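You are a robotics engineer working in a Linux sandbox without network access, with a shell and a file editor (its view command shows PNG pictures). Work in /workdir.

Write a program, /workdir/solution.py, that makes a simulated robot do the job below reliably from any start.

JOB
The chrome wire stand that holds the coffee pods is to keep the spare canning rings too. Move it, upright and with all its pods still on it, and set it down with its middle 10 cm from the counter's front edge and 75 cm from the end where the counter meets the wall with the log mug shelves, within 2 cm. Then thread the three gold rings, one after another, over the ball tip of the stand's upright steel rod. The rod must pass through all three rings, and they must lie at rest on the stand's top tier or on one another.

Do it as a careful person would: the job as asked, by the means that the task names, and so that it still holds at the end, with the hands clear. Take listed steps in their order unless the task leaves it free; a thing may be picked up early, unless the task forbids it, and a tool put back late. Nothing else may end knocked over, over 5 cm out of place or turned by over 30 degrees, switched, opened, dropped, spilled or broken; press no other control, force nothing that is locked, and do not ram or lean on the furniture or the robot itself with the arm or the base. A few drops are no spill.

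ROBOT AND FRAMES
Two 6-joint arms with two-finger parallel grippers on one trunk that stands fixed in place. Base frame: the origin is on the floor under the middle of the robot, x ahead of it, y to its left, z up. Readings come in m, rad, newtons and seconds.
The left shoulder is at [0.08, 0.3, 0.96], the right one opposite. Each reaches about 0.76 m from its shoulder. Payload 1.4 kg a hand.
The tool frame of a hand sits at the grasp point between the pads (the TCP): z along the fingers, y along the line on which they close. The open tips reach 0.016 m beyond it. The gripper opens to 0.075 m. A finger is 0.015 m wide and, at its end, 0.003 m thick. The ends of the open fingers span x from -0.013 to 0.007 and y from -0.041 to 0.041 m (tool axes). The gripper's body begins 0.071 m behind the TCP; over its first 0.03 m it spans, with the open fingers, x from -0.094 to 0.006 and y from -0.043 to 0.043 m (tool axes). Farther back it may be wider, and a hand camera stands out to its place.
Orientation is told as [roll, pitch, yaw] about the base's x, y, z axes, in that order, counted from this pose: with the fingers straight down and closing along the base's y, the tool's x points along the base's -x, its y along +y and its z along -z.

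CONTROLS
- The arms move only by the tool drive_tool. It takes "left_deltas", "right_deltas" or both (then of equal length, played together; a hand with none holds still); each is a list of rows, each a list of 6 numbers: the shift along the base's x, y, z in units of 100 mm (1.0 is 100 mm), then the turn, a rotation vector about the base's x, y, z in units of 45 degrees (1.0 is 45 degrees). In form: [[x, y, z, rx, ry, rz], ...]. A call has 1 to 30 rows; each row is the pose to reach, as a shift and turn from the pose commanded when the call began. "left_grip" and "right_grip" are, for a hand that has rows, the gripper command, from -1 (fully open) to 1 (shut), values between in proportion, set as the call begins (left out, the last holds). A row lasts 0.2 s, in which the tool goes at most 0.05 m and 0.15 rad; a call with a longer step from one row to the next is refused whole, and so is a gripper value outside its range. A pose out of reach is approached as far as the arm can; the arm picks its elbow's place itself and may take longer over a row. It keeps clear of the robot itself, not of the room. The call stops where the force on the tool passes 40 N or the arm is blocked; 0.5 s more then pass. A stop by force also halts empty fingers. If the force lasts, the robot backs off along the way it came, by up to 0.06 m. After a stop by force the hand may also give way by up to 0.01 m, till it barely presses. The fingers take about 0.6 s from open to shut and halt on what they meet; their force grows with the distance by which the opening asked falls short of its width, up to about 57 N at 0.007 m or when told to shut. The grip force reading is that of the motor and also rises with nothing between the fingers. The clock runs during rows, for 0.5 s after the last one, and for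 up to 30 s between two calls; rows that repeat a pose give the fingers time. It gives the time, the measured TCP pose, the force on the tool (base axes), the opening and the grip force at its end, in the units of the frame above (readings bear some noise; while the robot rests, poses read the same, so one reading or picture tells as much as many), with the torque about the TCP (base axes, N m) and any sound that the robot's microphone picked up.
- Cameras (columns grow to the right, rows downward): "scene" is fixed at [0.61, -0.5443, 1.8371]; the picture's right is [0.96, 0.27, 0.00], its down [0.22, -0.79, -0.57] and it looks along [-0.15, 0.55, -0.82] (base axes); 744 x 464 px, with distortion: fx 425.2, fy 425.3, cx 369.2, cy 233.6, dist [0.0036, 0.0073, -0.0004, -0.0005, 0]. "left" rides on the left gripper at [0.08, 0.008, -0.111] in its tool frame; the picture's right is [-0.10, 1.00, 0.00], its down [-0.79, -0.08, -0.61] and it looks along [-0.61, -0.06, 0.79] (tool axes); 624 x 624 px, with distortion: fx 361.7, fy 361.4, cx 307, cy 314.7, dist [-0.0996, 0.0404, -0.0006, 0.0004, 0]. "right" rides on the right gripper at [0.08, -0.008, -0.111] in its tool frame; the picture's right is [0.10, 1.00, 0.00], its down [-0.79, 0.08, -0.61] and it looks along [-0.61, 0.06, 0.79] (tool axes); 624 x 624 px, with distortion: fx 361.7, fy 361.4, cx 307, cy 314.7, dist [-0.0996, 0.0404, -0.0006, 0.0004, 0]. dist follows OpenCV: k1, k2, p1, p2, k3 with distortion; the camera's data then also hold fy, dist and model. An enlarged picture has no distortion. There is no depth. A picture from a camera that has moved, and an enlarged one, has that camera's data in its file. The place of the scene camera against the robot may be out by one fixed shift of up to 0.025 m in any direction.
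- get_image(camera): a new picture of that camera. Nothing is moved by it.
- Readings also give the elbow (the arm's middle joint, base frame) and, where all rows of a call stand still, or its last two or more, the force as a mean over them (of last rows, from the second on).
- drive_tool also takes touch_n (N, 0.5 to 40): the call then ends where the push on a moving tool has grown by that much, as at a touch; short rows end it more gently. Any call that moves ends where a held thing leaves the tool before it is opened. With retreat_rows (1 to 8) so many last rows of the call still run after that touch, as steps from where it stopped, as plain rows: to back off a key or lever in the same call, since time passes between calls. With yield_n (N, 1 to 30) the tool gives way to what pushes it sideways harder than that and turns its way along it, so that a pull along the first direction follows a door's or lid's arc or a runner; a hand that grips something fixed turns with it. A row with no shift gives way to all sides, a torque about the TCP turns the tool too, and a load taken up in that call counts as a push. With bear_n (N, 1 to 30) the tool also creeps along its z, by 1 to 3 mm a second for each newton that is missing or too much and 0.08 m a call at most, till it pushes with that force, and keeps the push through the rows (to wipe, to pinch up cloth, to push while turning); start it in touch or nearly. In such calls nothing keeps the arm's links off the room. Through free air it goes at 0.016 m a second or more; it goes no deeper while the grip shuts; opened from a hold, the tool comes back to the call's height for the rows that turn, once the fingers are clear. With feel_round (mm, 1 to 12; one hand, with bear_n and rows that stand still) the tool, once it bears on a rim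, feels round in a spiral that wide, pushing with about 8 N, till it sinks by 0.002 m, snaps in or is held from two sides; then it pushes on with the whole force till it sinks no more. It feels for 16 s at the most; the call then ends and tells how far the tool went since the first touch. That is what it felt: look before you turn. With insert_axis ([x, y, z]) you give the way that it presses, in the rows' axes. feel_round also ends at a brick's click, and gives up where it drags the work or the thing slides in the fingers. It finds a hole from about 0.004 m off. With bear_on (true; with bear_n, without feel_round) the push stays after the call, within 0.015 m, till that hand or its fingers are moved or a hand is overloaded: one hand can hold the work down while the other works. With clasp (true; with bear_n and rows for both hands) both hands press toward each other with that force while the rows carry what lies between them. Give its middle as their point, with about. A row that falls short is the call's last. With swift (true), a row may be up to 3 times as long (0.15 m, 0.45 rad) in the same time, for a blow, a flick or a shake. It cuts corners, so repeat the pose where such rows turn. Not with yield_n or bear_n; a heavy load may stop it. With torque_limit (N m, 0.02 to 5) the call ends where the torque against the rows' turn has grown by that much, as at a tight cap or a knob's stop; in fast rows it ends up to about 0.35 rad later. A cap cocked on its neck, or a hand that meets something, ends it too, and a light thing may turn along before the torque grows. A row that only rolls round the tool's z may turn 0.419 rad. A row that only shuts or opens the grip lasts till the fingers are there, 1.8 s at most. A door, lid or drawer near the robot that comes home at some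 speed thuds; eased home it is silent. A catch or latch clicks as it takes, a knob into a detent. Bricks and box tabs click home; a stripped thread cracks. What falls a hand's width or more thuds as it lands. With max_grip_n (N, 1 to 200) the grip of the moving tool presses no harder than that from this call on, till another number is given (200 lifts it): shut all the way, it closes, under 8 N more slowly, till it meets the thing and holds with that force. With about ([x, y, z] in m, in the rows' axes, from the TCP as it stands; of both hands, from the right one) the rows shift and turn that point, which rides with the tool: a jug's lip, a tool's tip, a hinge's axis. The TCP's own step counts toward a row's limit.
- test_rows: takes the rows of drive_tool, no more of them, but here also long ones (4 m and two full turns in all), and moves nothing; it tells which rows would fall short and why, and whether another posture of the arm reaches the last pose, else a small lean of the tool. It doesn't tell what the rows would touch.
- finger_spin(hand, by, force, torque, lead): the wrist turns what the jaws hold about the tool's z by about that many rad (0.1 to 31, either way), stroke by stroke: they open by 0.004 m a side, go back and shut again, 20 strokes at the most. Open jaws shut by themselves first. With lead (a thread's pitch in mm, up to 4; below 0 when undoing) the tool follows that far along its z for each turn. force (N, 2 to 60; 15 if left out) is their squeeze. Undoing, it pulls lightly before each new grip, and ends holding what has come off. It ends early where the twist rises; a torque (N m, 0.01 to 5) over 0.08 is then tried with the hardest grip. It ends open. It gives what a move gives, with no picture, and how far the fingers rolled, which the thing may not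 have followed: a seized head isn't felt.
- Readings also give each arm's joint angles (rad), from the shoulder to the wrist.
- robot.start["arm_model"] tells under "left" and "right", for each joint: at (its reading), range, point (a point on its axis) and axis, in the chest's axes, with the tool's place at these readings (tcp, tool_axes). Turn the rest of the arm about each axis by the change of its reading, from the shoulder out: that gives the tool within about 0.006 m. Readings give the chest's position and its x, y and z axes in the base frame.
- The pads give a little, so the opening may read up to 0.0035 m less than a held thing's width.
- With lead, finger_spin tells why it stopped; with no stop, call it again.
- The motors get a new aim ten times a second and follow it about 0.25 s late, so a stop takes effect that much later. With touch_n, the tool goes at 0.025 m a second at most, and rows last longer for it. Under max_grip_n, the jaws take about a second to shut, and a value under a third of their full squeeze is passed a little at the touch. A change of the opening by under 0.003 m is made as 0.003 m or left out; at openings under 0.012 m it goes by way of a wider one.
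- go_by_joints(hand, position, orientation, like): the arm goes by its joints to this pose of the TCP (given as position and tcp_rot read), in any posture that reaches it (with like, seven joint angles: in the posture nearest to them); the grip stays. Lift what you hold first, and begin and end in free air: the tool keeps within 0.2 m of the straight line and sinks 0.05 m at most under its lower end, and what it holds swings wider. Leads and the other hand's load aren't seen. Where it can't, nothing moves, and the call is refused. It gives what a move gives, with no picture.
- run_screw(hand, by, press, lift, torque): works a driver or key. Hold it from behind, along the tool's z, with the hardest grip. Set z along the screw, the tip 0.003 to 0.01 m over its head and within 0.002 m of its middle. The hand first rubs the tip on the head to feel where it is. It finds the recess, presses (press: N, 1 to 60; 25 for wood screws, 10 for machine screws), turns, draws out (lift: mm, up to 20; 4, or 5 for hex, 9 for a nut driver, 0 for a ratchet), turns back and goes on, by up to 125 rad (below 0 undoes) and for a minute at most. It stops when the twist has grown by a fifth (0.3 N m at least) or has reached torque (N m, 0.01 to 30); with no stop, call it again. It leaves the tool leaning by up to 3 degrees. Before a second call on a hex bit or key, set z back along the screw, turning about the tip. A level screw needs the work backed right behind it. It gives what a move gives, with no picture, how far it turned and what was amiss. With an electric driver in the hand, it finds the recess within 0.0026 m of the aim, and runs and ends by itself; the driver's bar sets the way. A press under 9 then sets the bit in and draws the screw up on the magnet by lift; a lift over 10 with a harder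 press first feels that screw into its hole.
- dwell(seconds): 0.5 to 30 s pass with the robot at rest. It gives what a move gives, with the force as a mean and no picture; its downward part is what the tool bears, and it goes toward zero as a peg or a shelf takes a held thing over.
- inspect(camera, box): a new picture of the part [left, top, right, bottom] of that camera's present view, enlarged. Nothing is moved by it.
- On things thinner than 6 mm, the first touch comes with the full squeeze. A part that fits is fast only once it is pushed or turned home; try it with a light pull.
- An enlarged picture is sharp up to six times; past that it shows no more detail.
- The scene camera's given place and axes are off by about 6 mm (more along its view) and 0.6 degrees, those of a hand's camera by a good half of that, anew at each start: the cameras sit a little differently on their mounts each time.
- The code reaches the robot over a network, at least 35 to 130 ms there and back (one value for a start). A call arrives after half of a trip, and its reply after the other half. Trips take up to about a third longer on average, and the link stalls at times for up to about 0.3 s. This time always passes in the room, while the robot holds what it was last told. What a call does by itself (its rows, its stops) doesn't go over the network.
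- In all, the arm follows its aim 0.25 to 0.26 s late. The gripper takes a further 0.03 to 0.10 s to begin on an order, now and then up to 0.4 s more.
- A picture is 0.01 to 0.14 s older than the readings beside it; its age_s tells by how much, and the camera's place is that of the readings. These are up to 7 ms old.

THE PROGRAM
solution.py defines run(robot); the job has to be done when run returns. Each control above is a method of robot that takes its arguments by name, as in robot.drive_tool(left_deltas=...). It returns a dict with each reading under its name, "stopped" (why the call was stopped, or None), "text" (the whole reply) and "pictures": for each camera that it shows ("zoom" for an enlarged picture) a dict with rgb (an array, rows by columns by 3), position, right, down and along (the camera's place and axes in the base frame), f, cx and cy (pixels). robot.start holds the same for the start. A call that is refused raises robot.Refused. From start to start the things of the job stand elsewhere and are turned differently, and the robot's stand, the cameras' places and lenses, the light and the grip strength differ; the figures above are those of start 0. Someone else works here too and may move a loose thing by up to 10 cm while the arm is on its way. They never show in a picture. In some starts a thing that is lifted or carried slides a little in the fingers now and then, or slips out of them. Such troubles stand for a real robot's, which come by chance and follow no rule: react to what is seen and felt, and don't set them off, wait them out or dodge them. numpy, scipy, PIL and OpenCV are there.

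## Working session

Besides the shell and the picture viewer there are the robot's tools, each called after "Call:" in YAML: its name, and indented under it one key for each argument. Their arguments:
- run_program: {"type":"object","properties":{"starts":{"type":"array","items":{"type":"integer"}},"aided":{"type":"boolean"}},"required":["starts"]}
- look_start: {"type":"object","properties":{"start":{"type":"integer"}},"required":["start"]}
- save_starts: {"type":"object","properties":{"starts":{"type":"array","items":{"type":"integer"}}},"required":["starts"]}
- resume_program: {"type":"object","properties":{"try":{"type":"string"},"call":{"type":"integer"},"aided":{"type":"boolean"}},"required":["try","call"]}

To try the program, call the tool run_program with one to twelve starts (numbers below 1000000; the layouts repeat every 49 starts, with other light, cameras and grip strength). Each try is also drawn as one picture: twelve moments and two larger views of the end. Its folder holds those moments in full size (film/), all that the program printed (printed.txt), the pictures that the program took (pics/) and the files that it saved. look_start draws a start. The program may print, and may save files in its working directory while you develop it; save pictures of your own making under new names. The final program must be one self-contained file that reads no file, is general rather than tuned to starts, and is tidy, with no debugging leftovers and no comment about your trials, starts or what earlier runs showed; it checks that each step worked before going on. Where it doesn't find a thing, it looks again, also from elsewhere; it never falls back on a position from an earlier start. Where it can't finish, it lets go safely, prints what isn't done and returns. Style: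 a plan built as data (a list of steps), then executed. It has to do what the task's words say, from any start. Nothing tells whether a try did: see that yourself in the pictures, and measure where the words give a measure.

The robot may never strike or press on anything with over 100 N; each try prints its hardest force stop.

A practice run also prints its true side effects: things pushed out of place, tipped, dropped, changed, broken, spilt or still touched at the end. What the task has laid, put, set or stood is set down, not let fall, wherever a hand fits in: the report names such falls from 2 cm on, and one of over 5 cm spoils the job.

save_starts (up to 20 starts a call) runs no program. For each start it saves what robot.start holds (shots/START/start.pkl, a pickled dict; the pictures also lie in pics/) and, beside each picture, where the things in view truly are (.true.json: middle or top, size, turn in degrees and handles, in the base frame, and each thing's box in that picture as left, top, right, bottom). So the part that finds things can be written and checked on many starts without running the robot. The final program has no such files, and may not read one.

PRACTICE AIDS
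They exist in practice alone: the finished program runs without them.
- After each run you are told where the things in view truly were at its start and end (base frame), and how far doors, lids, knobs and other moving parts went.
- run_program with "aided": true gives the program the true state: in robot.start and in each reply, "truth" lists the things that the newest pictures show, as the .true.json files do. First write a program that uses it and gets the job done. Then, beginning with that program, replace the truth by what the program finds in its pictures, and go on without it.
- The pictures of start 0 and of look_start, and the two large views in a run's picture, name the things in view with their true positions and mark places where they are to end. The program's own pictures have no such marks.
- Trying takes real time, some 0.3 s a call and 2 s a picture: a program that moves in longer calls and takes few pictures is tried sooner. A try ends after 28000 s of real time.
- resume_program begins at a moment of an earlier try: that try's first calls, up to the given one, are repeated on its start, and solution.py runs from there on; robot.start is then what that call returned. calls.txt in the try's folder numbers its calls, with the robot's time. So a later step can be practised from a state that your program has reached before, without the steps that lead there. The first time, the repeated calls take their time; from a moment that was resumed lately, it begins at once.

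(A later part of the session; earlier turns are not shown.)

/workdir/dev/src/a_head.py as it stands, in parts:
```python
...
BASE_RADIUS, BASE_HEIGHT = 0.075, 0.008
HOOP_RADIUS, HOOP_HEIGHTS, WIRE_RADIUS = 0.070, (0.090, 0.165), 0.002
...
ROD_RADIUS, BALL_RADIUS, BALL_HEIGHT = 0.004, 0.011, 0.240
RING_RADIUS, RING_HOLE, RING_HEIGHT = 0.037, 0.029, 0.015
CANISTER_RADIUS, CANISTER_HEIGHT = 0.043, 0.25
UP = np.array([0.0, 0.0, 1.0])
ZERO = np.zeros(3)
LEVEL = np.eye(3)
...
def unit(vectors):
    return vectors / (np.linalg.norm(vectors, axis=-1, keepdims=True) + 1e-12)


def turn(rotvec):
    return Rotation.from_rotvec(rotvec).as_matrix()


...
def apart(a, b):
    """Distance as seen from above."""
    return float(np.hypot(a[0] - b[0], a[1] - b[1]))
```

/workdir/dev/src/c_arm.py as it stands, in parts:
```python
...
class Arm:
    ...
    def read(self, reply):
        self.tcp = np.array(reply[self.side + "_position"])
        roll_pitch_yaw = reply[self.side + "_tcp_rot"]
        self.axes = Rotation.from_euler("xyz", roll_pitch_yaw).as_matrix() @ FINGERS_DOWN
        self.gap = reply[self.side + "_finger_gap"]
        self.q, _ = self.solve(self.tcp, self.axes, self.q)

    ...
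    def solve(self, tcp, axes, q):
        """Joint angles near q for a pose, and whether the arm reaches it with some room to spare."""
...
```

View /workdir/dev/m.png

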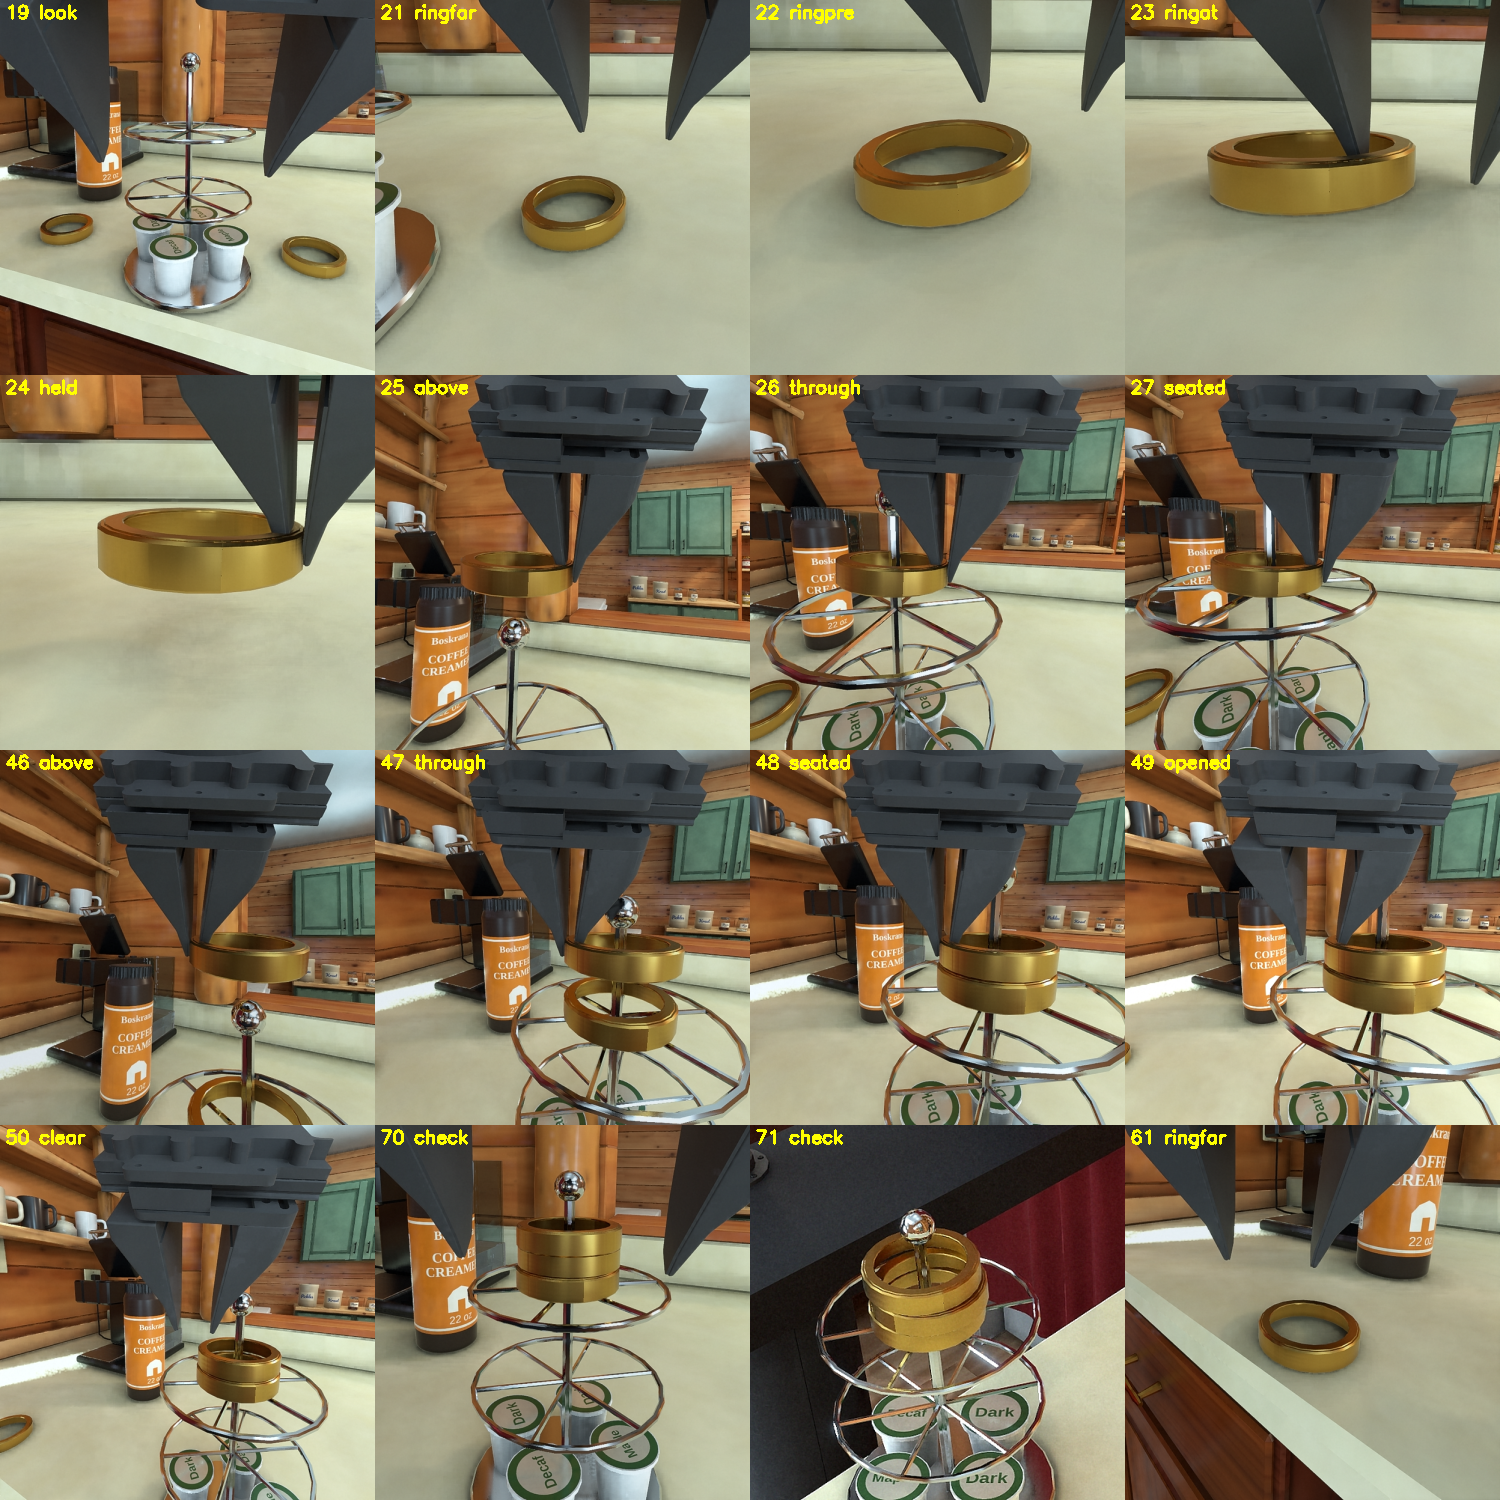

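```bash
cd /workdir/dev; cat common.py | head -40; python3 - <<'E'
import pickle,json,glob,numpy as np,cv2
from common import *
np.set_printoptions(precision=2,suppress=True,linewidth=200)
ims=[]
for s in range(36):
    st=pickle.load(open(f'../shots/{s}/start.pkl','rb')); p=st['pictures']['scene']
    T=json.load(open(glob.glob(f'../shots/{s}/**/*scene*.true.json',recursive=True)[0]))
    T=T if isinstance(T,list) else T.get('things',T)
    rings=[o for o in T if o['name']=='canning ring']
    lv=[o for o in T if o['name']=='back door lever']
    off=np.array(lv[0]['centre'])-[.298,.631,.98] if lv else np.array([o for o in T if o['name']=='coffee cabinet right drawer'][0]['centre'])-[0.667,-0.274,0.742]
    G=np.array([.54,-.2])+off[:2]
    out=[]
    for o in rings:
        b=[o[k] for k in o if 'box' in k][0]; l,t,r,bb=[int(v) for v in b]
        c=p['rgb'][max(t,0):bb,max(l,0):r].reshape(-1,3).astype(float)
        y=(c[:,1]-c[:,2])/(c.sum(1)+20); k=y>np.percentile(y,70); m=c[k].mean(0); kk=y<np.percentile(y,15); n=c[kk].mean(0)
        out.append(f"{(m[1]-m[2])/m.sum():.2f}/{m[1]/m[0]:.2f}|{(n[1]-n[2])/n.sum():.2f}/{n[1]/n[0]:.2f}")
    print(s,np.array(p['position'])-off,off[:2],'dG %.3f'%min(np.hypot(*(np.array(o['centre'][:2])-G)) for o in rings),*out)
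E
```

```text
import json,pickle,glob,os
import numpy as np, cv2
from scipy.spatial.transform import Rotation as Rot
from scipy.optimize import least_squares
def loadpic(path):
    d=json.load(open(path[:-4]+'.json'))
    d['rgb']=cv2.imread(path)[:,:,::-1].copy()
    for k in('position','right','down','along'): d[k]=np.array(d[k],float)
    return d
def camR(p):
    R=np.array([p['right'],p['down'],p['along']]).T
    u,_,v=np.linalg.svd(R); return u@v
def proj(p,X,R=None,t=None):
    R=camR(p) if R is None else R; t=p['position'] if t is None else t
    c=(np.asarray(X,float)-t)@R
    x=c[...,0]/c[...,2]; y=c[...,1]/c[...,2]
    if 'dist' in p:
        k1,k2,p1,p2,k3=p['dist']; r=x*x+y*y; g=1+k1*r+k2*r*r+k3*r**3
        x,y=x*g+2*p1*x*y+p2*(r+2*x*x), y*g+p1*(r+2*y*y)+2*p2*x*y
    return np.stack([p['f']*x+p['cx'],p.get('fy',p['f'])*y+p['cy']],-1)
class Arm:
    def __init__(s,m,chest=(0,0,0.96)):
        s.at=np.array(m['at']); s.rng=np.array(m['range']); s.pt=np.array(m['point'])+chest; s.ax=np.array(m['axis']); s.tcp=np.array(m['tcp'])+chest; s.R=np.array(m['tool_axes']).T
        s.idx=[0,1,3,4,5,6]
    def fk(s,q,all=False):
        R=np.eye(3); t=np.zeros(3); P=[]
        for i in s.idx:
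            Ri=Rot.from_rotvec(s.ax[i]/np.linalg.norm(s.ax[i])*(q[i]-s.at[i])).as_matrix()
            P.append(R@s.pt[i]+t)
            t=t+R@(s.pt[i]-Ri@s.pt[i]); R=R@Ri
        if all: return np.array(P+[R@s.tcp+t])
        return R@s.tcp+t,R@s.R
    def ik(s,p,R,q0=None):
        q=np.array(s.at if q0 is None else q0,float)
        def f(x):
            q[s.idx]=x; a,B=s.fk(q); return np.r_[a-p,0.2*Rot.from_matrix(B@R.T).as_rotvec()]
        lo,hi=s.rng[s.idx].T.copy(); lo[2]=0.26
        r=least_squares(f,np.clip(q[s.idx],lo+1e-3,hi-1e-3),bounds=(lo,hi)); q[s.idx]=r.x
        return q.copy(),np.linalg.norm(r.fun)
R0=np.diag([-1.,1,-1])
0 [ 0.61 -0.54  1.84] [0. 0.] dG 0.134 0.18/0.74|0.05/0.94 0.16/0.73|0.05/0.96 0.15/0.84|0.04/0.99
1 [ 1.04 -0.55  1.57] [0.   0.05] dG 0.167 0.23/0.74|0.04/0.87 0.22/0.74|0.05/0.99 0.20/0.81|0.05/1.02
2 [ 0.47 -0.8   1.7 ] [0. 0.] dG 0.225 0.22/0.67|0.08/0.89 0.21/0.68|0.08/0.90 0.19/0.72|0.07/0.93
3 [ 0.36 -0.61  1.8 ] [0.05 0.05] dG 0.184 0.25/0.65|0.09/0.90 0.23/0.64|0.09/0.93 0.20/0.69|0.08/0.95
4 [ 0.49 -0.58  1.87] [0. 0.] dG 0.151 0.21/0.73|0.09/0.96 0.20/0.72|0.08/0.96 0.18/0.81|0.08/0.99
5 [ 0.91 -0.67  2.19] [0. 0.] dG 0.149 0.22/0.69|0.09/0.92 0.21/0.69|0.09/0.92 0.18/0.79|0.08/0.95
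6 [ 0.92 -0.66  1.63] [0.05 0.05] dG 0.221 0.23/0.72|0.08/0.93 0.22/0.72|0.08/0.93 0.19/0.78|0.08/0.96
7 [ 0.34 -0.56  1.83] [0.   0.05] dG 0.139 0.24/0.69|0.07/0.98 0.22/0.69|0.06/1.00 0.20/0.73|0.06/1.00
8 [ 1.01 -0.32  1.81] [0. 0.] dG 0.152 0.21/0.73|0.08/0.92 0.20/0.76|0.08/0.94 0.19/0.83|0.07/0.98
9 [ 0.08 -0.65  1.64] [0.05 0.  ] dG 0.167 0.23/0.67|0.08/0.94 0.23/0.68|0.09/0.90 0.21/0.65|0.07/0.97
10 [ 0.17 -0.57  1.79] [0. 0.] dG 0.160 0.22/0.66|0.07/0.91 0.21/0.63|0.07/0.91 0.20/0.66|0.07/0.92
11 [ 0.56 -0.79  2.15] [0. 0.] dG 0.175 0.22/0.68|0.07/0.91 0.21/0.67|0.09/0.93 0.18/0.80|0.07/0.96
12 [ 0.86 -0.72  1.66] [0. 0.] dG 0.215 0.25/0.67|0.08/0.92 0.22/0.70|0.08/0.84 0.20/0.77|0.07/0.96
13 [ 0.34 -0.48  1.89] [0. 0.] dG 0.132 0.20/0.70|0.08/0.94 0.18/0.73|0.08/0.94 0.17/0.77|0.07/0.96
14 [ 0.04 -0.54  1.71] [0. 0.] dG 0.165 0.26/0.64|0.08/0.90 0.25/0.66|0.08/0.90 0.22/0.67|0.07/0.93
15 [ 0.14 -0.7   1.72] [0. 0.] dG 0.165 0.24/0.65|0.08/0.91 0.24/0.65|0.08/0.91 0.21/0.68|0.07/0.95
16 [ 0.17 -0.41  1.91] [0.05 0.05] dG 0.179 0.19/0.71|0.07/0.94 0.17/0.73|0.07/0.95 0.15/0.80|0.04/0.99
17 [ 0.28 -0.75  1.73] [0.   0.05] dG 0.151 0.22/0.71|0.09/0.91 0.22/0.70|0.09/0.92 0.19/0.74|0.08/0.95
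18 [ 0.53 -0.85  2.07] [0.   0.05] dG 0.146 0.19/0.71|0.06/0.96 0.18/0.72|0.06/0.96 0.16/0.81|0.05/1.00
19 [ 0.91 -0.44  1.86] [0.  0.1] dG 0.175 0.18/0.67|0.06/0.90 0.18/0.67|0.07/0.91 0.17/0.78|0.06/0.92
20 [ 0.69 -0.7   1.66] [0.   0.05] dG 0.163 0.22/0.72|0.07/0.96 0.21/0.73|0.06/0.98 0.18/0.78|0.06/1.00
21 [ 0.14 -0.63  1.76] [0.   0.05] dG 0.184 0.22/0.71|0.09/0.95 0.23/0.69|0.09/0.95 0.20/0.72|0.08/0.99
22 [-0.06 -0.58  1.72] [0.05 0.05] dG 0.163 0.23/0.71|0.06/0.97 0.22/0.68|0.05/0.97 0.19/0.76|0.04/1.01
23 [ 0.06 -0.59  1.78] [0. 0.] dG 0.129 0.21/0.67|0.08/0.90 0.20/0.65|0.07/0.90 0.19/0.72|0.07/0.93
24 [ 0.08 -0.7   2.1 ] [0. 0.] dG 0.170 0.23/0.62|0.10/0.85 0.23/0.61|0.09/0.87 0.21/0.61|0.09/0.86
25 [ 0.76 -0.67  1.73] [0. 0.] dG 0.172 0.22/0.71|0.09/0.88 0.21/0.70|0.08/0.92 0.18/0.82|0.07/0.97
26 [ 0.39 -0.67  1.8 ] [0.  0.1] dG 0.190 0.21/0.65|0.06/0.91 0.21/0.65|0.05/0.93 0.15/0.76|-0.00/0.96
27 [ 0.11 -0.54  1.74] [0.05 0.  ] dG 0.140 0.24/0.62|0.09/0.86 0.25/0.60|0.08/0.87 0.22/0.61|0.08/0.90
28 [-0.05 -0.75  2.  ] [0. 0.] dG 0.164 0.21/0.70|0.07/0.96 0.20/0.69|0.06/0.96 0.20/0.68|0.06/0.97
29 [ 0.98 -0.63  1.65] [0. 0.] dG 0.175 0.25/0.72|0.08/0.96 0.22/0.72|0.08/0.96 0.20/0.80|0.07/1.00
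30 [ 0.12 -0.56  1.76] [0. 0.] dG 0.209 0.25/0.62|0.09/0.87 0.24/0.61|0.08/0.90 0.22/0.66|0.08/0.92
31 [ 0.07 -1.2   2.16] [0. 0.] dG 0.141 0.25/0.65|0.09/0.89 0.24/0.63|0.08/0.89 0.24/0.64|0.08/0.92
32 [ 0.19 -0.63  1.71] [0. 0.] dG 0.141 0.22/0.69|0.07/0.94 0.21/0.68|0.05/0.97 0.21/0.66|0.06/0.98
33 [ 0.02 -0.62  1.65] [0.05 0.  ] dG 0.182 0.22/0.71|0.07/0.96 0.22/0.71|0.06/0.98 0.21/0.73|0.06/0.99
34 [ 0.52 -0.65  1.89] [0. 0.] dG 0.182 0.23/0.66|0.09/0.91 0.21/0.67|0.07/0.92 0.18/0.81|0.07/0.96
35 [ 0.18 -0.63  1.82] [0.05 0.  ] dG 0.179 0.22/0.65|0.08/0.87 0.21/0.64|0.08/0.88 0.18/0.71|0.07/0.92
```

```bash
cd /workdir/dev; python3 - <<'E'
import pickle,numpy as np,cv2
ims=[]
for s in (3,9,14,22,28,31,16,33):
    p=pickle.load(open(f'../shots/{s}/start.pkl','rb'))['pictures']['scene']
    im=np.ascontiguousarray(p['rgb'][:,:,::-1]); cv2.putText(im,str(s),(5,25),0,1,(0,255,255),2); ims.append(im)
cv2.imwrite('m.png',np.vstack([np.hstack(ims[k:k+2]) for k in range(0,8,2)]))
E
```

```text
(no output)
```

View /workdir/dev/m.png

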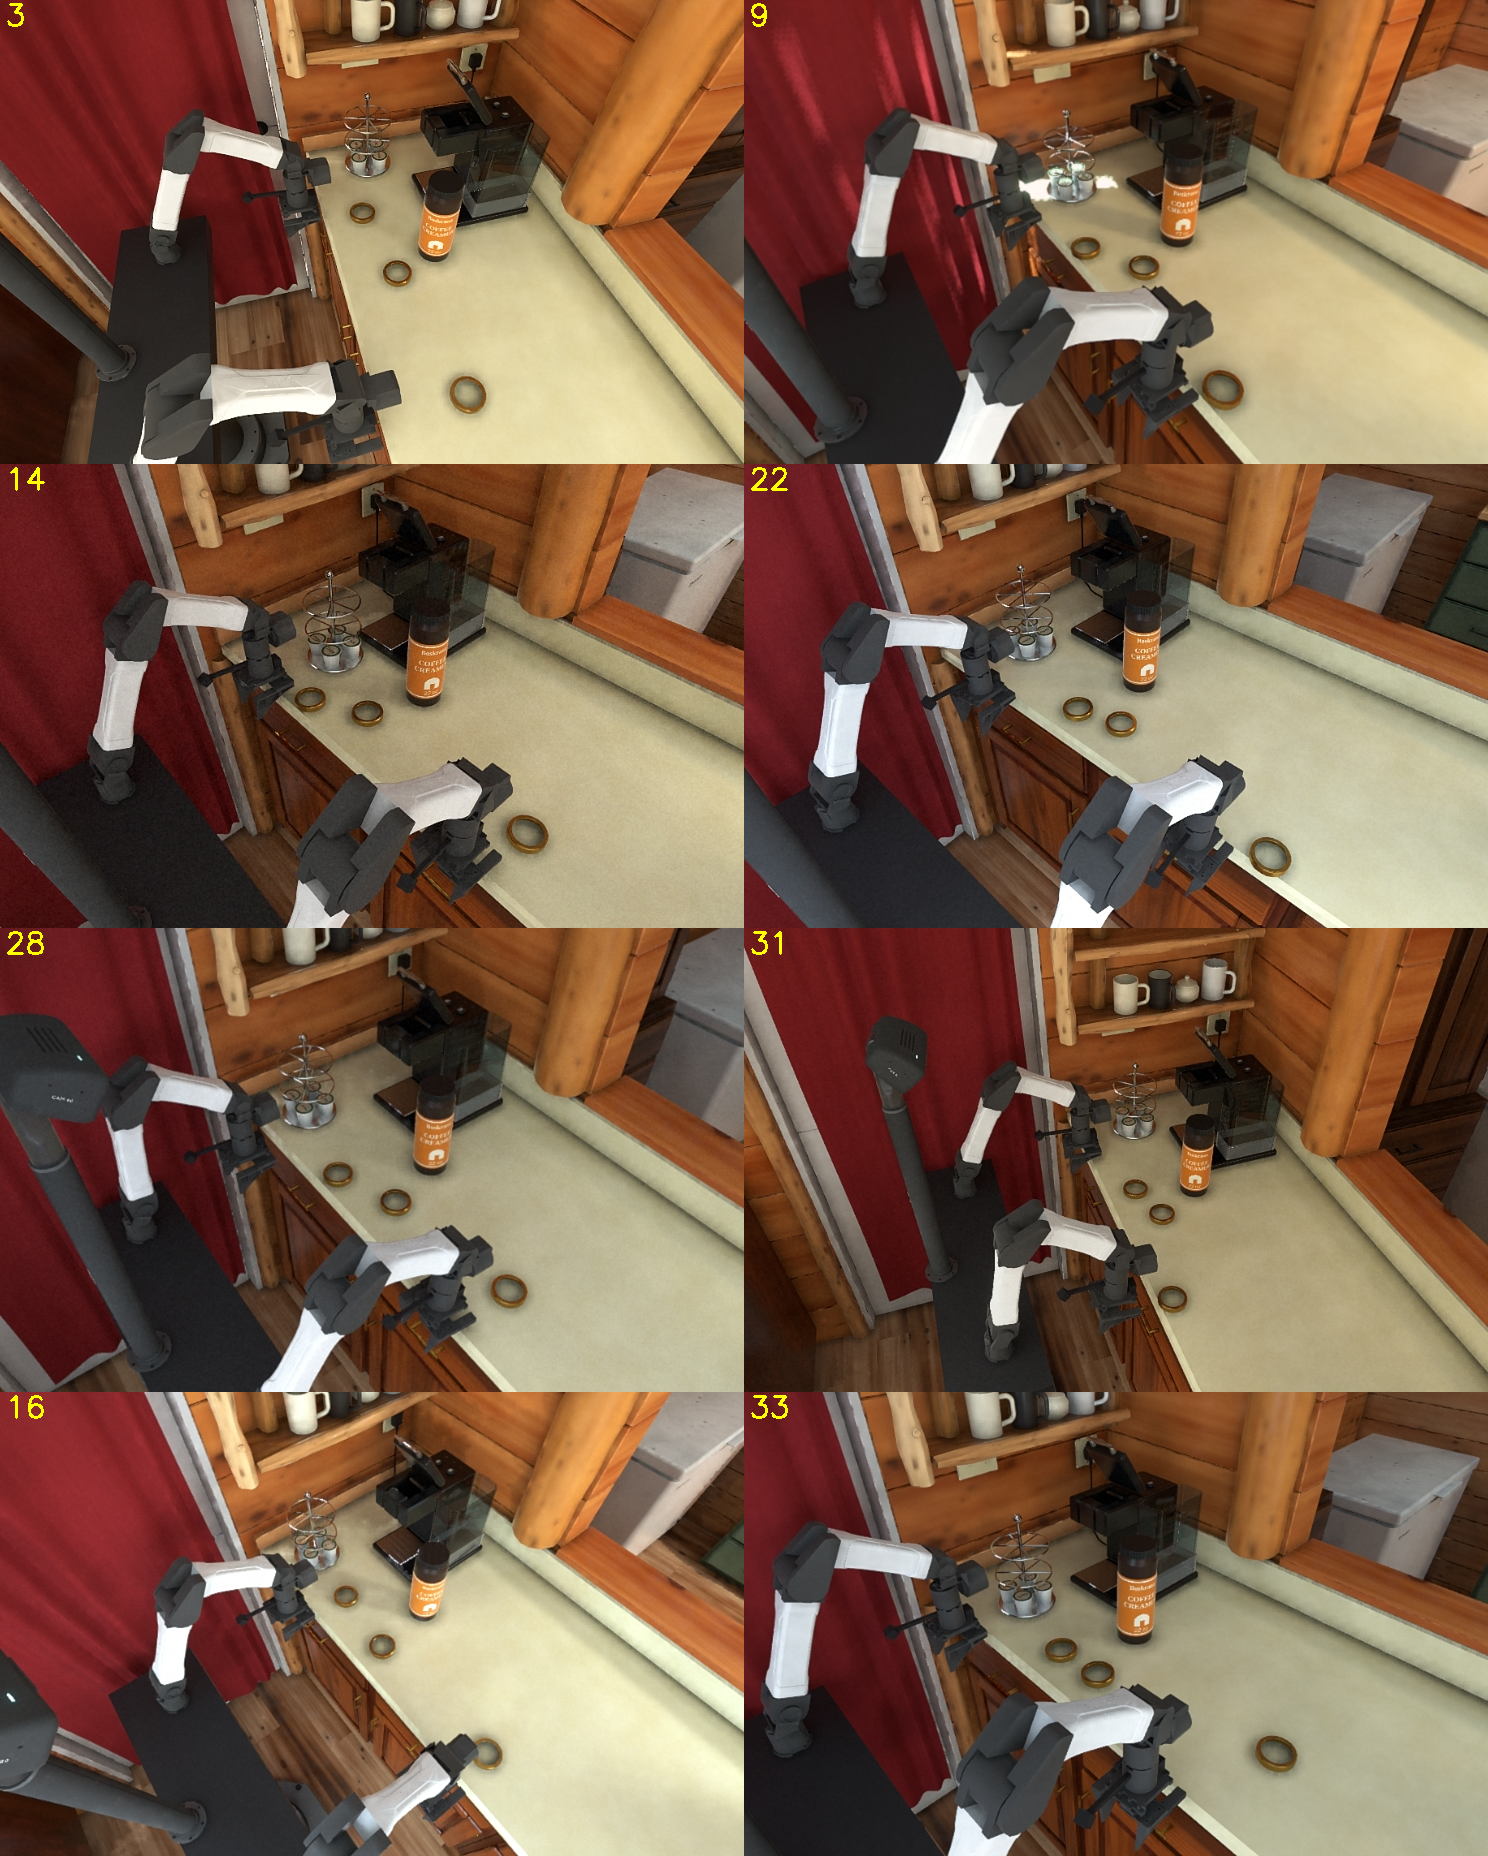

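```bash
cd /workdir/dev/src; cat > b_vision.py <<'E'
# ---------------------------------------------------------------------------- pictures

EDGE_NOISE = 100.0

# A thing's foot (or a ring's middle), its axes, and how well its outline matched (0 to 1).
Sighting = namedtuple("Sighting", "place axes score")


def camera_axes(picture):
    return Rotation.from_matrix(np.transpose([picture["right"], picture["down"], picture["along"]])).as_matrix()


def sample(image, pixels):
    """The image's values at rows and columns of pixels; zero outside it."""
    return cv2.remap(image, np.ascontiguousarray(pixels, np.float32), None, cv2.INTER_LINEAR)


class View:
    """An undistorted picture with its camera, its edges and its golden parts."""

    def __init__(self, picture, eye, axes):
        self.eye, self.axes = eye, axes
        self.f, self.centre = picture["f"], np.array([picture["cx"], picture["cy"]])
        self.size = np.array(picture["rgb"].shape[1::-1])
        self.rgb = cv2.GaussianBlur(picture["rgb"].astype(np.float32), (0, 0), 0.8)
        dx, dy = (cv2.Sobel(self.rgb, -1, *way, scale=1 / 8) for way in ((1, 0), (0, 1)))
        xx, xy, yy = (dx * dx).sum(2), (dx * dy).sum(2), (dy * dy).sum(2)
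        self.edges = np.dstack([xx - yy, 2 * xy]) / (xx + yy + EDGE_NOISE)[..., None]
        red, green, blue = cv2.split(self.rgb)
        self.gold = (np.minimum(red, green) - blue) / (red + green + blue + 20)

    def project(self, points):
        local = (points - self.eye) @ self.axes
        return self.centre + self.f * local[..., :2] / np.maximum(local[..., 2:], 0.01)

    def shows(self, pixels):
        return np.all((pixels > 1) & (pixels < self.size - 2), axis=-1)

    def pixels_per_metre(self, point):
        return self.f / np.linalg.norm(point - self.eye)

    def trace(self, points, tangents):
        """The pixels of an outline, and the directions across it."""
        pixels = self.project(points)
        way = unit(self.project(points + 1e-4 * tangents) - pixels)
        return pixels, np.stack([-way[..., 1], way[..., 0]], -1)

    def support(self, pixels, across, blur=0):
        """How well the picture's edges agree with an outline, point by point (-1 to 1)."""
        field = sample(cv2.GaussianBlur(self.edges, (0, 0), blur) if blur else self.edges, pixels)
        x, y = across[..., 0], across[..., 1]
        return field[..., 0] * (x * x - y * y) + field[..., 1] * 2 * x * y


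# An outline is a function of the eye's place in the thing's frame. It gives rows of
# points on the visible contours, each followed by the contour's direction.

def circle(radius, z, count=72):
    angles = np.linspace(0, 2 * np.pi, count, endpoint=False)
    cos, sin = np.cos(angles), np.sin(angles)
    return np.c_[radius * cos, radius * sin, np.full(count, z), -sin, cos, np.zeros(count)]


def line(start, end, count):
    return np.c_[np.linspace(start, end, count), np.tile(unit(np.subtract(end, start)), (count, 1))]


def tube(core, radius, eye):
    sideways = np.c_[radius * unit(np.cross(core[:, :3] - eye, core[:, 3:])), np.zeros((len(core), 3))]
    return np.vstack([core + sideways, core - sideways])


def facing(rim, eye):
    return (rim[:, :2] * (eye[:2] - rim[:, :2])).sum(1) > 0


def sight_radius(rim, eye, z):
    """How far from the axis the lines of sight to a rim's points pass the height z."""
    share = (z - eye[2]) / (rim[:, 2:3] - eye[2])
    return np.linalg.norm(eye[:2] + share * (rim[:, :2] - eye[:2]), axis=1)


def can_outline(radius, low, high, eye, count):
    bottom, top = circle(radius, low), circle(radius, high)
    return np.vstack([bottom[facing(bottom, eye) == (eye[2] > low)], top[facing(top, eye) == (eye[2] < high)],
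                      tube(line(low * UP, high * UP, count + 2)[1:-1], radius, eye)])


def stand_outline(eye):
    to_ball = unit(BALL_HEIGHT * UP - eye)
    sideways = unit(np.cross(to_ball, UP))
    disc = np.array([sideways, np.cross(to_ball, sideways), to_ball])
    ball = (circle(BALL_RADIUS, 0, 32).reshape(-1, 2, 3) @ disc).reshape(-1, 6) + np.r_[BALL_HEIGHT * UP, ZERO]
    base = circle(BASE_RADIUS, BASE_HEIGHT / 2)
    rod = line(HOOP_HEIGHTS[0] * UP, (BALL_HEIGHT - BALL_RADIUS) * UP, 36)
    hoops = [tube(circle(HOOP_RADIUS, z), WIRE_RADIUS, eye) for z in HOOP_HEIGHTS]
    return np.vstack([ball, tube(rod, ROD_RADIUS, eye), *hoops, tube(base[facing(base, eye)], BASE_HEIGHT / 2, eye)])


def ring_outline(eye):
    half = RING_HEIGHT / 2
    hole, foot = circle(RING_HOLE, half), circle(RING_RADIUS - RING_WALL, -half)
    return np.vstack([can_outline(RING_RADIUS, -half, half - RING_CHAMFER, eye, 6),
                      hole[sight_radius(hole, eye, -half) < RING_RADIUS - RING_WALL],
                      foot[sight_radius(foot, eye, half) < RING_HOLE]])


def canister_outline(eye):
    return can_outline(CANISTER_RADIUS, 0, CANISTER_HEIGHT, eye, 40)


def placed(outline, view, place, axes):
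    rows = outline((view.eye - place) @ axes)
    return rows[:, :3] @ axes.T + place, rows[:, 3:] @ axes.T


def match(view, outline, place, axes=LEVEL):
    """The share of an outline that the picture bears out."""
    pixels, across = view.trace(*placed(outline, view, place, axes))
    shown = view.shows(pixels)
    return float(view.support(pixels[None], across[None])[0][shown].sum() / max(shown.sum(), 0.4 * len(shown)))


def fit(view, outline, place, axes, slack, lean, reach):
    """Pull an outline onto the edges within reach, shifting it by about slack and leaning it by about lean."""
    freedom = np.r_[slack * np.ones(3), lean, lean]
    moved = np.zeros(5)
    for width in np.geomspace(max(reach * view.pixels_per_metre(place), 1.5), 1.0, 8).repeat(3):
        points, tangents = placed(outline, view, place, axes)
        pixels, across = view.trace(points, tangents)
        offsets = np.arange(-round(3 * width), round(3 * width) + 1.0)
        strength = view.support(pixels[:, None] + offsets[:, None] * across[:, None], across[:, None])
        pull = np.maximum(strength, 0) ** 2 * np.exp(-0.5 * (offsets / width) ** 2)
        total = pull.sum(1) + 1e-9
        weight = total / (total + 1.0) / (2 * width) ** 2
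        ways = [*LEVEL, *(np.cross(axis, points - place) for axis in LEVEL[:2])]
        slopes = np.stack([((view.project(points + 1e-5 * way) - pixels) * across).sum(1) for way in ways], 1)
        slopes *= freedom / 1e-5
        step = np.linalg.solve(slopes.T * weight @ slopes + np.eye(5),
                               1.5 * slopes.T @ (weight * (pull @ offsets) / total) - moved)
        moved += step
        place, axes = place + (step * freedom)[:3], turn(np.r_[(step * freedom)[3:], 0]) @ axes
    return Sighting(place, axes, match(view, outline, place, axes))


def turned_to(eye, places, rows):
    """Rows made for an eye along +x, for a round thing at each place: turned so as to face the eye."""
    ahead = unit((eye - places) * [1, 1, 0])
    frames = np.stack([ahead, np.cross(UP, ahead), np.broadcast_to(UP, ahead.shape)], 1)
    return rows @ frames


def edge_evidence(view, outline, places, leans, blur):
    """How well the blurred edges agree with the outline at each of many poses."""
    away = view.eye - places.mean(0)
    rows = outline(np.array([np.hypot(away[0], away[1]), 0, away[2]]))[::3]
    points, tangents = (turned_to(view.eye, places, part) @ leans for part in (rows[:, :3], rows[:, 3:]))
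    return view.support(*view.trace(points + places[:, None], tangents), blur).mean(1)


def ring_evidence(view, places):
    """How much of the way round each place is golden against its surroundings and its middle (up to 1)."""
    body, outside = circle(0.034, 0.003, 24)[:, :3], circle(0.05, 0, 24)[:, :3]
    outside[:, 2] = -outside[:, 0] * RING_HEIGHT / 0.1
    body, outside, middle = (sample(view.gold, view.project(turned_to(view.eye, places, part) + places[:, None]))
                             for part in (body, outside, np.zeros((1, 3))))
    contrast = [np.clip((body - other) / 0.07, -1, 1).mean(1) for other in (outside, middle)]
    return 0.7 * contrast[0] + 0.3 * contrast[1]


def peaks(places, scores, spacing, count):
    """Indices of the best scores whose places lie apart."""
    found, scores = [], scores.copy()
    while len(found) < count and scores.max() > -np.inf:
        found.append(int(scores.argmax()))
        scores[np.linalg.norm(places - places[found[-1]], axis=1) < spacing] = -np.inf
    return found


def locate(view, outline, guess, spread, lean=0.0, axes=LEVEL, slack=0.03):
    """The best fit of an outline within spread (along x, y, z) of a guess."""
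    draws = np.random.default_rng(0).uniform(-1, 1, (6000, 5))
    places = guess + spread * draws[:, :3]
    leans = turn(np.c_[lean * draws[:, 3:], np.zeros(len(draws))]) @ axes
    reach = max(0.002, 0.04 * np.max(spread))
    scores = edge_evidence(view, outline, places, leans.transpose(0, 2, 1), reach * view.pixels_per_metre(guess))
    fits = [fit(view, outline, places[i], leans[i], slack, lean, 1.3 * reach) for i in peaks(places, scores, 3 * reach, 8)]
    return max(fits, key=lambda sighting: sighting.score)


E
sed -i 's/^RING_RADIUS, RING_HOLE, RING_HEIGHT = .*/RING_RADIUS, RING_HOLE, RING_HEIGHT = 0.037, 0.029, 0.015\nRING_WALL, RING_CHAMFER = 0.001, 0.001/' a_head.py
cd ..; cat > vt.py <<'E'
import pickle,sys,time,glob,numpy as np,cv2
np.set_printoptions(precision=1,suppress=True,linewidth=200)
exec(open('/workdir/dev/src/a_head.py').read()+open('/workdir/dev/src/b_vision.py').read())
def load(run): return pickle.load(open(f'/workdir/runs/{run}/log.pkl','rb'))
def pic(e):
    p=dict(e['pic'])
    if p['rgb'].ndim<3: p['rgb']=cv2.imdecode(p['rgb'],1)[:,:,::-1]
    return p
def view(e):
    p=pic(e); return View(p,np.array(p['position']),camera_axes(p))
def truth(e,n): return [np.array(o['centre']) for o in e['truth'] or [] if o['name']==n]
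def draw(v,items,S=500,flip=False,crop=True):
    im=np.ascontiguousarray(v.rgb.astype(np.uint8)[:,:,::-1]); U=[v.project(placed(o,v,s.place,s.axes)[0]) for o,s in items]; A=np.vstack(U); A=A[v.shows(A)] if v.shows(A).any() else np.array([[0,0],v.size])
    c=(A.min(0)+A.max(0))/2; h=(A.max(0)-A.min(0)).max()*.58+5
    if not crop: c=v.size/2; h=v.size.max()/2
    k=S/2/h*(-1 if flip else 1); M=np.array([[k,0,S/2-k*c[0]],[0,k,S/2-k*c[1]]]); im=cv2.warpAffine(im,M,(S,S),flags=cv2.INTER_CUBIC)
    for u in U:
        for q in u@M[:,:2].T+M[:,2]:
            if abs(q).max()<5000: cv2.circle(im,tuple(np.round(q*16).astype(int)),14,(255,255,0),-1,cv2.LINE_AA,4)
    return im
def save(ims,n,name='m.png'):
    while len(ims)%n: ims.append(ims[0]*0)
    cv2.imwrite('/workdir/dev/'+name,np.vstack([np.hstack(ims[k:k+n]) for k in range(0,len(ims),n)]))
def lean(s): return np.degrees(s.axes[:2,2])
E
cat > t1.py <<'E'
from vt import *
ims=[]
for run in ('007_start0','008_start1','008_start2','008_start3'):
    L=load(run)
    for i,e in enumerate(L):
        if e.get('tag') in('stand','look','pre','at','lifted','over','placed') and truth(e,'pod stand'):
            v=view(e); T=truth(e,'pod stand')[0]-[0,0,.1255]; t=time.time()
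            sp={'look':[.1,.1,.02],'stand':[.1,.1,.02]}.get(e['tag'],[.03,.03,.02])
            s=locate(v,stand_outline,T+np.random.uniform(-.7,.7,3)*sp*[1,1,0],np.array(sp),.06 if e['cam']!='scene' else .02)
            print(run,i,e['cam'],e['tag'],(s.place-T)*1000,lean(s),'%.2f %.2fs'%(s.score,time.time()-t))
            if run=='008_start1': ims.append(draw(v,[(stand_outline,s)],375,e['cam']!='scene'))
save(ims[:8],4)
E
python3 t1.py
```

```text
007_start0 3 scene stand [-0.7 -5.6 -2.5] [-0.3  0.4] 0.54 0.63s
007_start0 9 left look [-1.4  8.8 -0.6] [ 1.  -2.2] 0.53 0.37s
007_start0 10 left pre [3.5 6.7 0.9] [ 0.5 -1.3] 0.57 0.35s
007_start0 11 left at [2.7 4.3 1.4] [ 0.6 -1.1] 0.49 0.35s
007_start0 12 left lifted [11.4  2.9  9.6] [ 1.4 -0.1] 0.49 0.35s
007_start0 13 scene lifted [-1.  -4.3 -3. ] [-0.4  0.3] 0.53 0.42s
008_start1 3 scene stand [-12.   -4.4  -2.3] [0.2 0.2] 0.47 0.58s
008_start1 9 left look [ -7.3  -0.9 -11.4] [2.3 0.1] 0.55 0.53s
008_start1 10 left pre [  3.2   2.6 -10.3] [2.  0.1] 0.60 0.35s
008_start1 11 left at [ 0.8  3.3 -8.3] [2. 0.] 0.51 0.37s
008_start1 12 left lifted [ 4.9  3.8 -5.5] [ 0.9 -0. ] 0.46 0.36s
008_start1 13 scene lifted [-14.6   2.7  -7.6] [-0.2  0.2] 0.45 0.34s
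008_start1 14 scene over [-16.9   3.8 -11. ] [-0.2 -0.2] 0.53 0.34s
008_start1 18 scene placed [-12.6   0.6  -6.4] [0.  0.1] 0.59 0.33s
008_start1 19 right look [ 7.1 -6.9 22.3] [-3.   2.4] 0.59 0.36s
008_start2 3 scene stand [-14.2  -2.7  -2.3] [-0.1  0.5] 0.56 0.65s
008_start2 9 left look [8.8 5.4 2.7] [ 0.1 -1.9] 0.56 0.50s
008_start2 10 left pre [9.1 5.5 7.7] [-0.3 -1.1] 0.58 0.48s
008_start2 11 left at [9.3 3.7 7.9] [ 0.  -1.1] 0.53 0.50s
008_start2 12 left lifted [13.1  2.3 10. ] [-1.6 -0.4] 0.48 0.59s
008_start2 13 scene lifted [-11.5   2.8  -6.6] [-1.   1.1] 0.49 0.50s
008_start2 14 scene over [ -6.1   5.4 -11.4] [-1.3  1. ] 0.48 0.49s
008_start2 18 scene placed [-8.3  1.9 -5.8] [-0.   0.2] 0.60 0.38s
008_start2 19 right look [ 2.5  9.5 16.8] [-1.3 -2.4] 0.59 0.36s
008_start3 3 scene stand [11.2 -9.   5.1] [0.  0.3] 0.52 0.61s
008_start3 9 left look [-0.  -1.   7.5] [-0.7  0.3] 0.51 0.61s
008_start3 10 left pre [ 2.1 -1.   6.8] [-1.1  0.7] 0.55 0.57s
008_start3 11 left at [ 2.  -1.1  6.1] [-1.2  0.6] 0.55 0.58s
008_start3 12 left lifted [4.3 2.  9.8] [-2.2 -1.5] 0.45 0.70s
008_start3 13 scene lifted [14.5  1.3  0.7] [-0.6 -1.8] 0.37 0.53s
008_start3 14 scene over [ 9.  -3.2 -2.7] [-2.   0.2] 0.49 0.34s
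008_start3 18 scene placed [ 5.1 -2.9 -2.2] [0.3 0. ] 0.56 0.34s
008_start3 19 right look [6.3 5.2 4.6] [ 0.4 -0.6] 0.55 0.51s
```

View /workdir/dev/m.png

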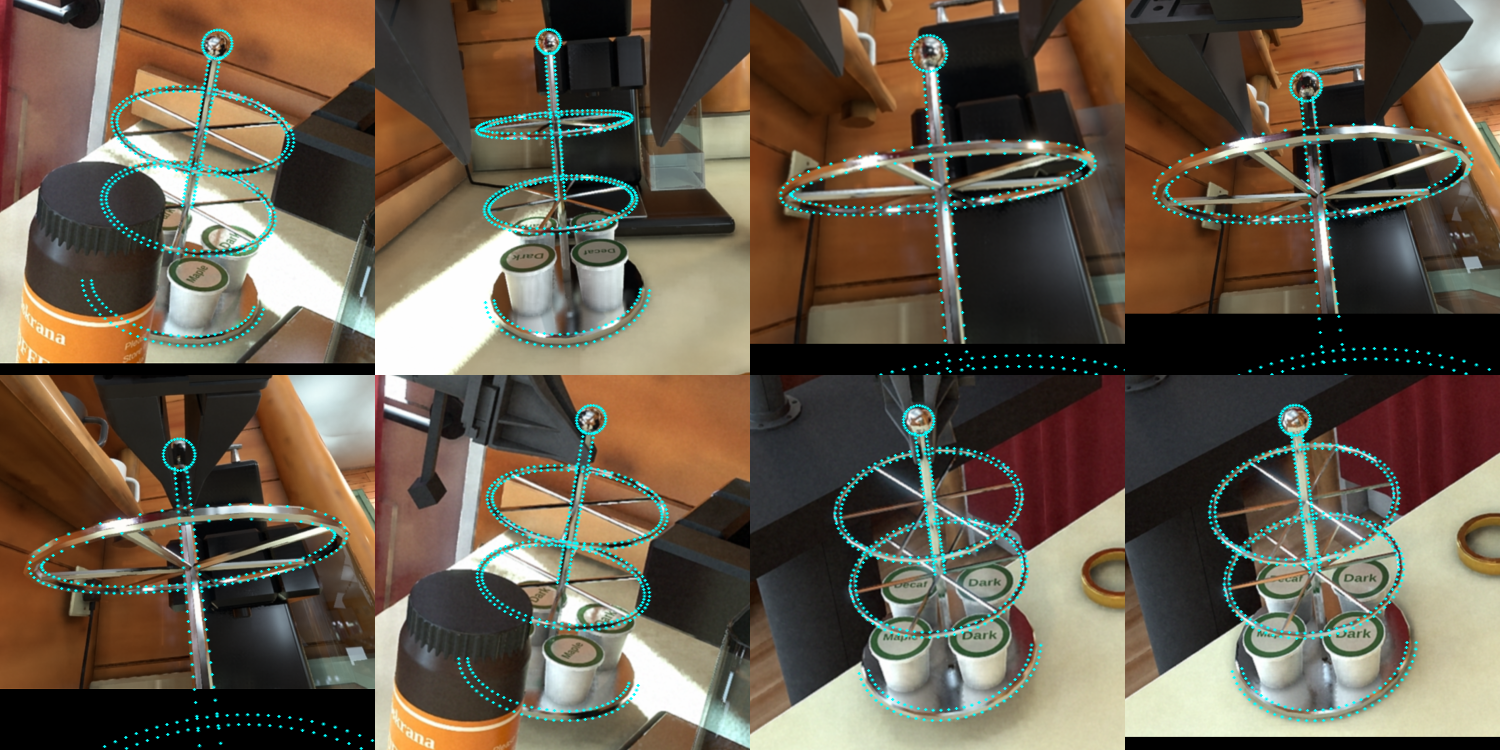

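```bash
cd /workdir/dev; cat > t2.py <<'E'
from vt import *
import vt
items=[]
for run in ('007_start0','008_start1','008_start2','008_start3'):
    L=load(run)
    for i,e in enumerate(L):
        if e.get('tag') in('stand','look','pre','over','placed') and truth(e,'pod stand'):
            v=view(e); T=truth(e,'pod stand')[0]-[0,0,.1255]
            items.append([v,locate(v,stand_outline,T,np.array([.03,.03,.02]),.04)])
def mk(x):
    R,h0,h1,wr,rr,br,Rb0,zb0,Rb1,zb1=x/1000; bz=.251-br
    def o(eye):
        to_ball = unit(bz * UP - eye); sideways = unit(np.cross(to_ball, UP))
        disc = np.array([sideways, np.cross(to_ball, sideways), to_ball])
        ball = (circle(br, 0, 32).reshape(-1, 2, 3) @ disc).reshape(-1, 6) + np.r_[bz * UP, ZERO]
        b0,b1=circle(Rb0,zb0),circle(Rb1,zb1)
        rod = line(.09 * UP, .229 * UP, 36)
        return np.vstack([ball, tube(rod, rr, eye), *[tube(circle(R, z), wr, eye) for z in (h0,h1)], b0[facing(b0,eye)],b1[facing(b0,eye)]])
    return o
x=np.array([70,90,165,2,4,11,74.5,0,74,7.])
def ev(x,refit):
    o=mk(x); t=0
    for it in items:
        v,s=it
        if refit: it[1]=s=fit(v,o,s.place,s.axes,.03,.04,.001)
        t+=v.support(*[a[None] for a in v.trace(*placed(o,v,s.place,s.axes))],0.7).mean()
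    return t/len(items)
for rnd in range(8):
    ev(x,True)
    for k in (0,1,2,3,4,5,8,9,7):
        if k==7 and rnd<0: continue
        ds=np.array([-2,-1,-.5,-.2,0,.2,.5,1,2])*(1 if rnd<3 else .4)
        sc=[ev(x+d*np.eye(10)[k],False) for d in ds]; x[k]+=ds[np.argmax(sc)]
    print(np.round(x,2).tolist(),round(max(sc),4))
save([draw(v,[(mk(x),s)],750,s.place[2]+.5>v.eye[2]) for v,s in (items[4],items[6],items[7],items[9])],2)
E
time python3 t2.py
```

```text
[70.0, 90.0, 165.2, 1.8, 3.0, 11.0, 74.5, -0.2, 74.2, 7.0] 0.5169
[70.0, 90.0, 165.4, 1.8, 3.0, 10.8, 74.5, -0.4, 74.4, 7.0] 0.5239
[70.0, 90.2, 165.6, 1.8, 3.0, 10.8, 74.5, -0.6, 74.6, 7.0] 0.5259
[70.08, 90.2, 165.68, 1.72, 2.92, 10.72, 74.5, -0.8, 74.6, 6.92] 0.5287
[70.16, 90.28, 165.76, 1.72, 2.92, 10.72, 74.5, -0.88, 74.6, 6.84] 0.5299
[70.24, 90.28, 165.84, 1.72, 2.92, 10.72, 74.5, -0.96, 74.6, 6.76] 0.5308
[70.32, 90.36, 165.92, 1.72, 2.92, 10.72, 74.5, -1.04, 74.6, 6.68] 0.5315
[70.4, 90.36, 166.0, 1.72, 2.92, 10.72, 74.5, -1.04, 74.6, 6.6] 0.532
real	0m40.517s
user	0m39.718s
sys	0m1.136s
```

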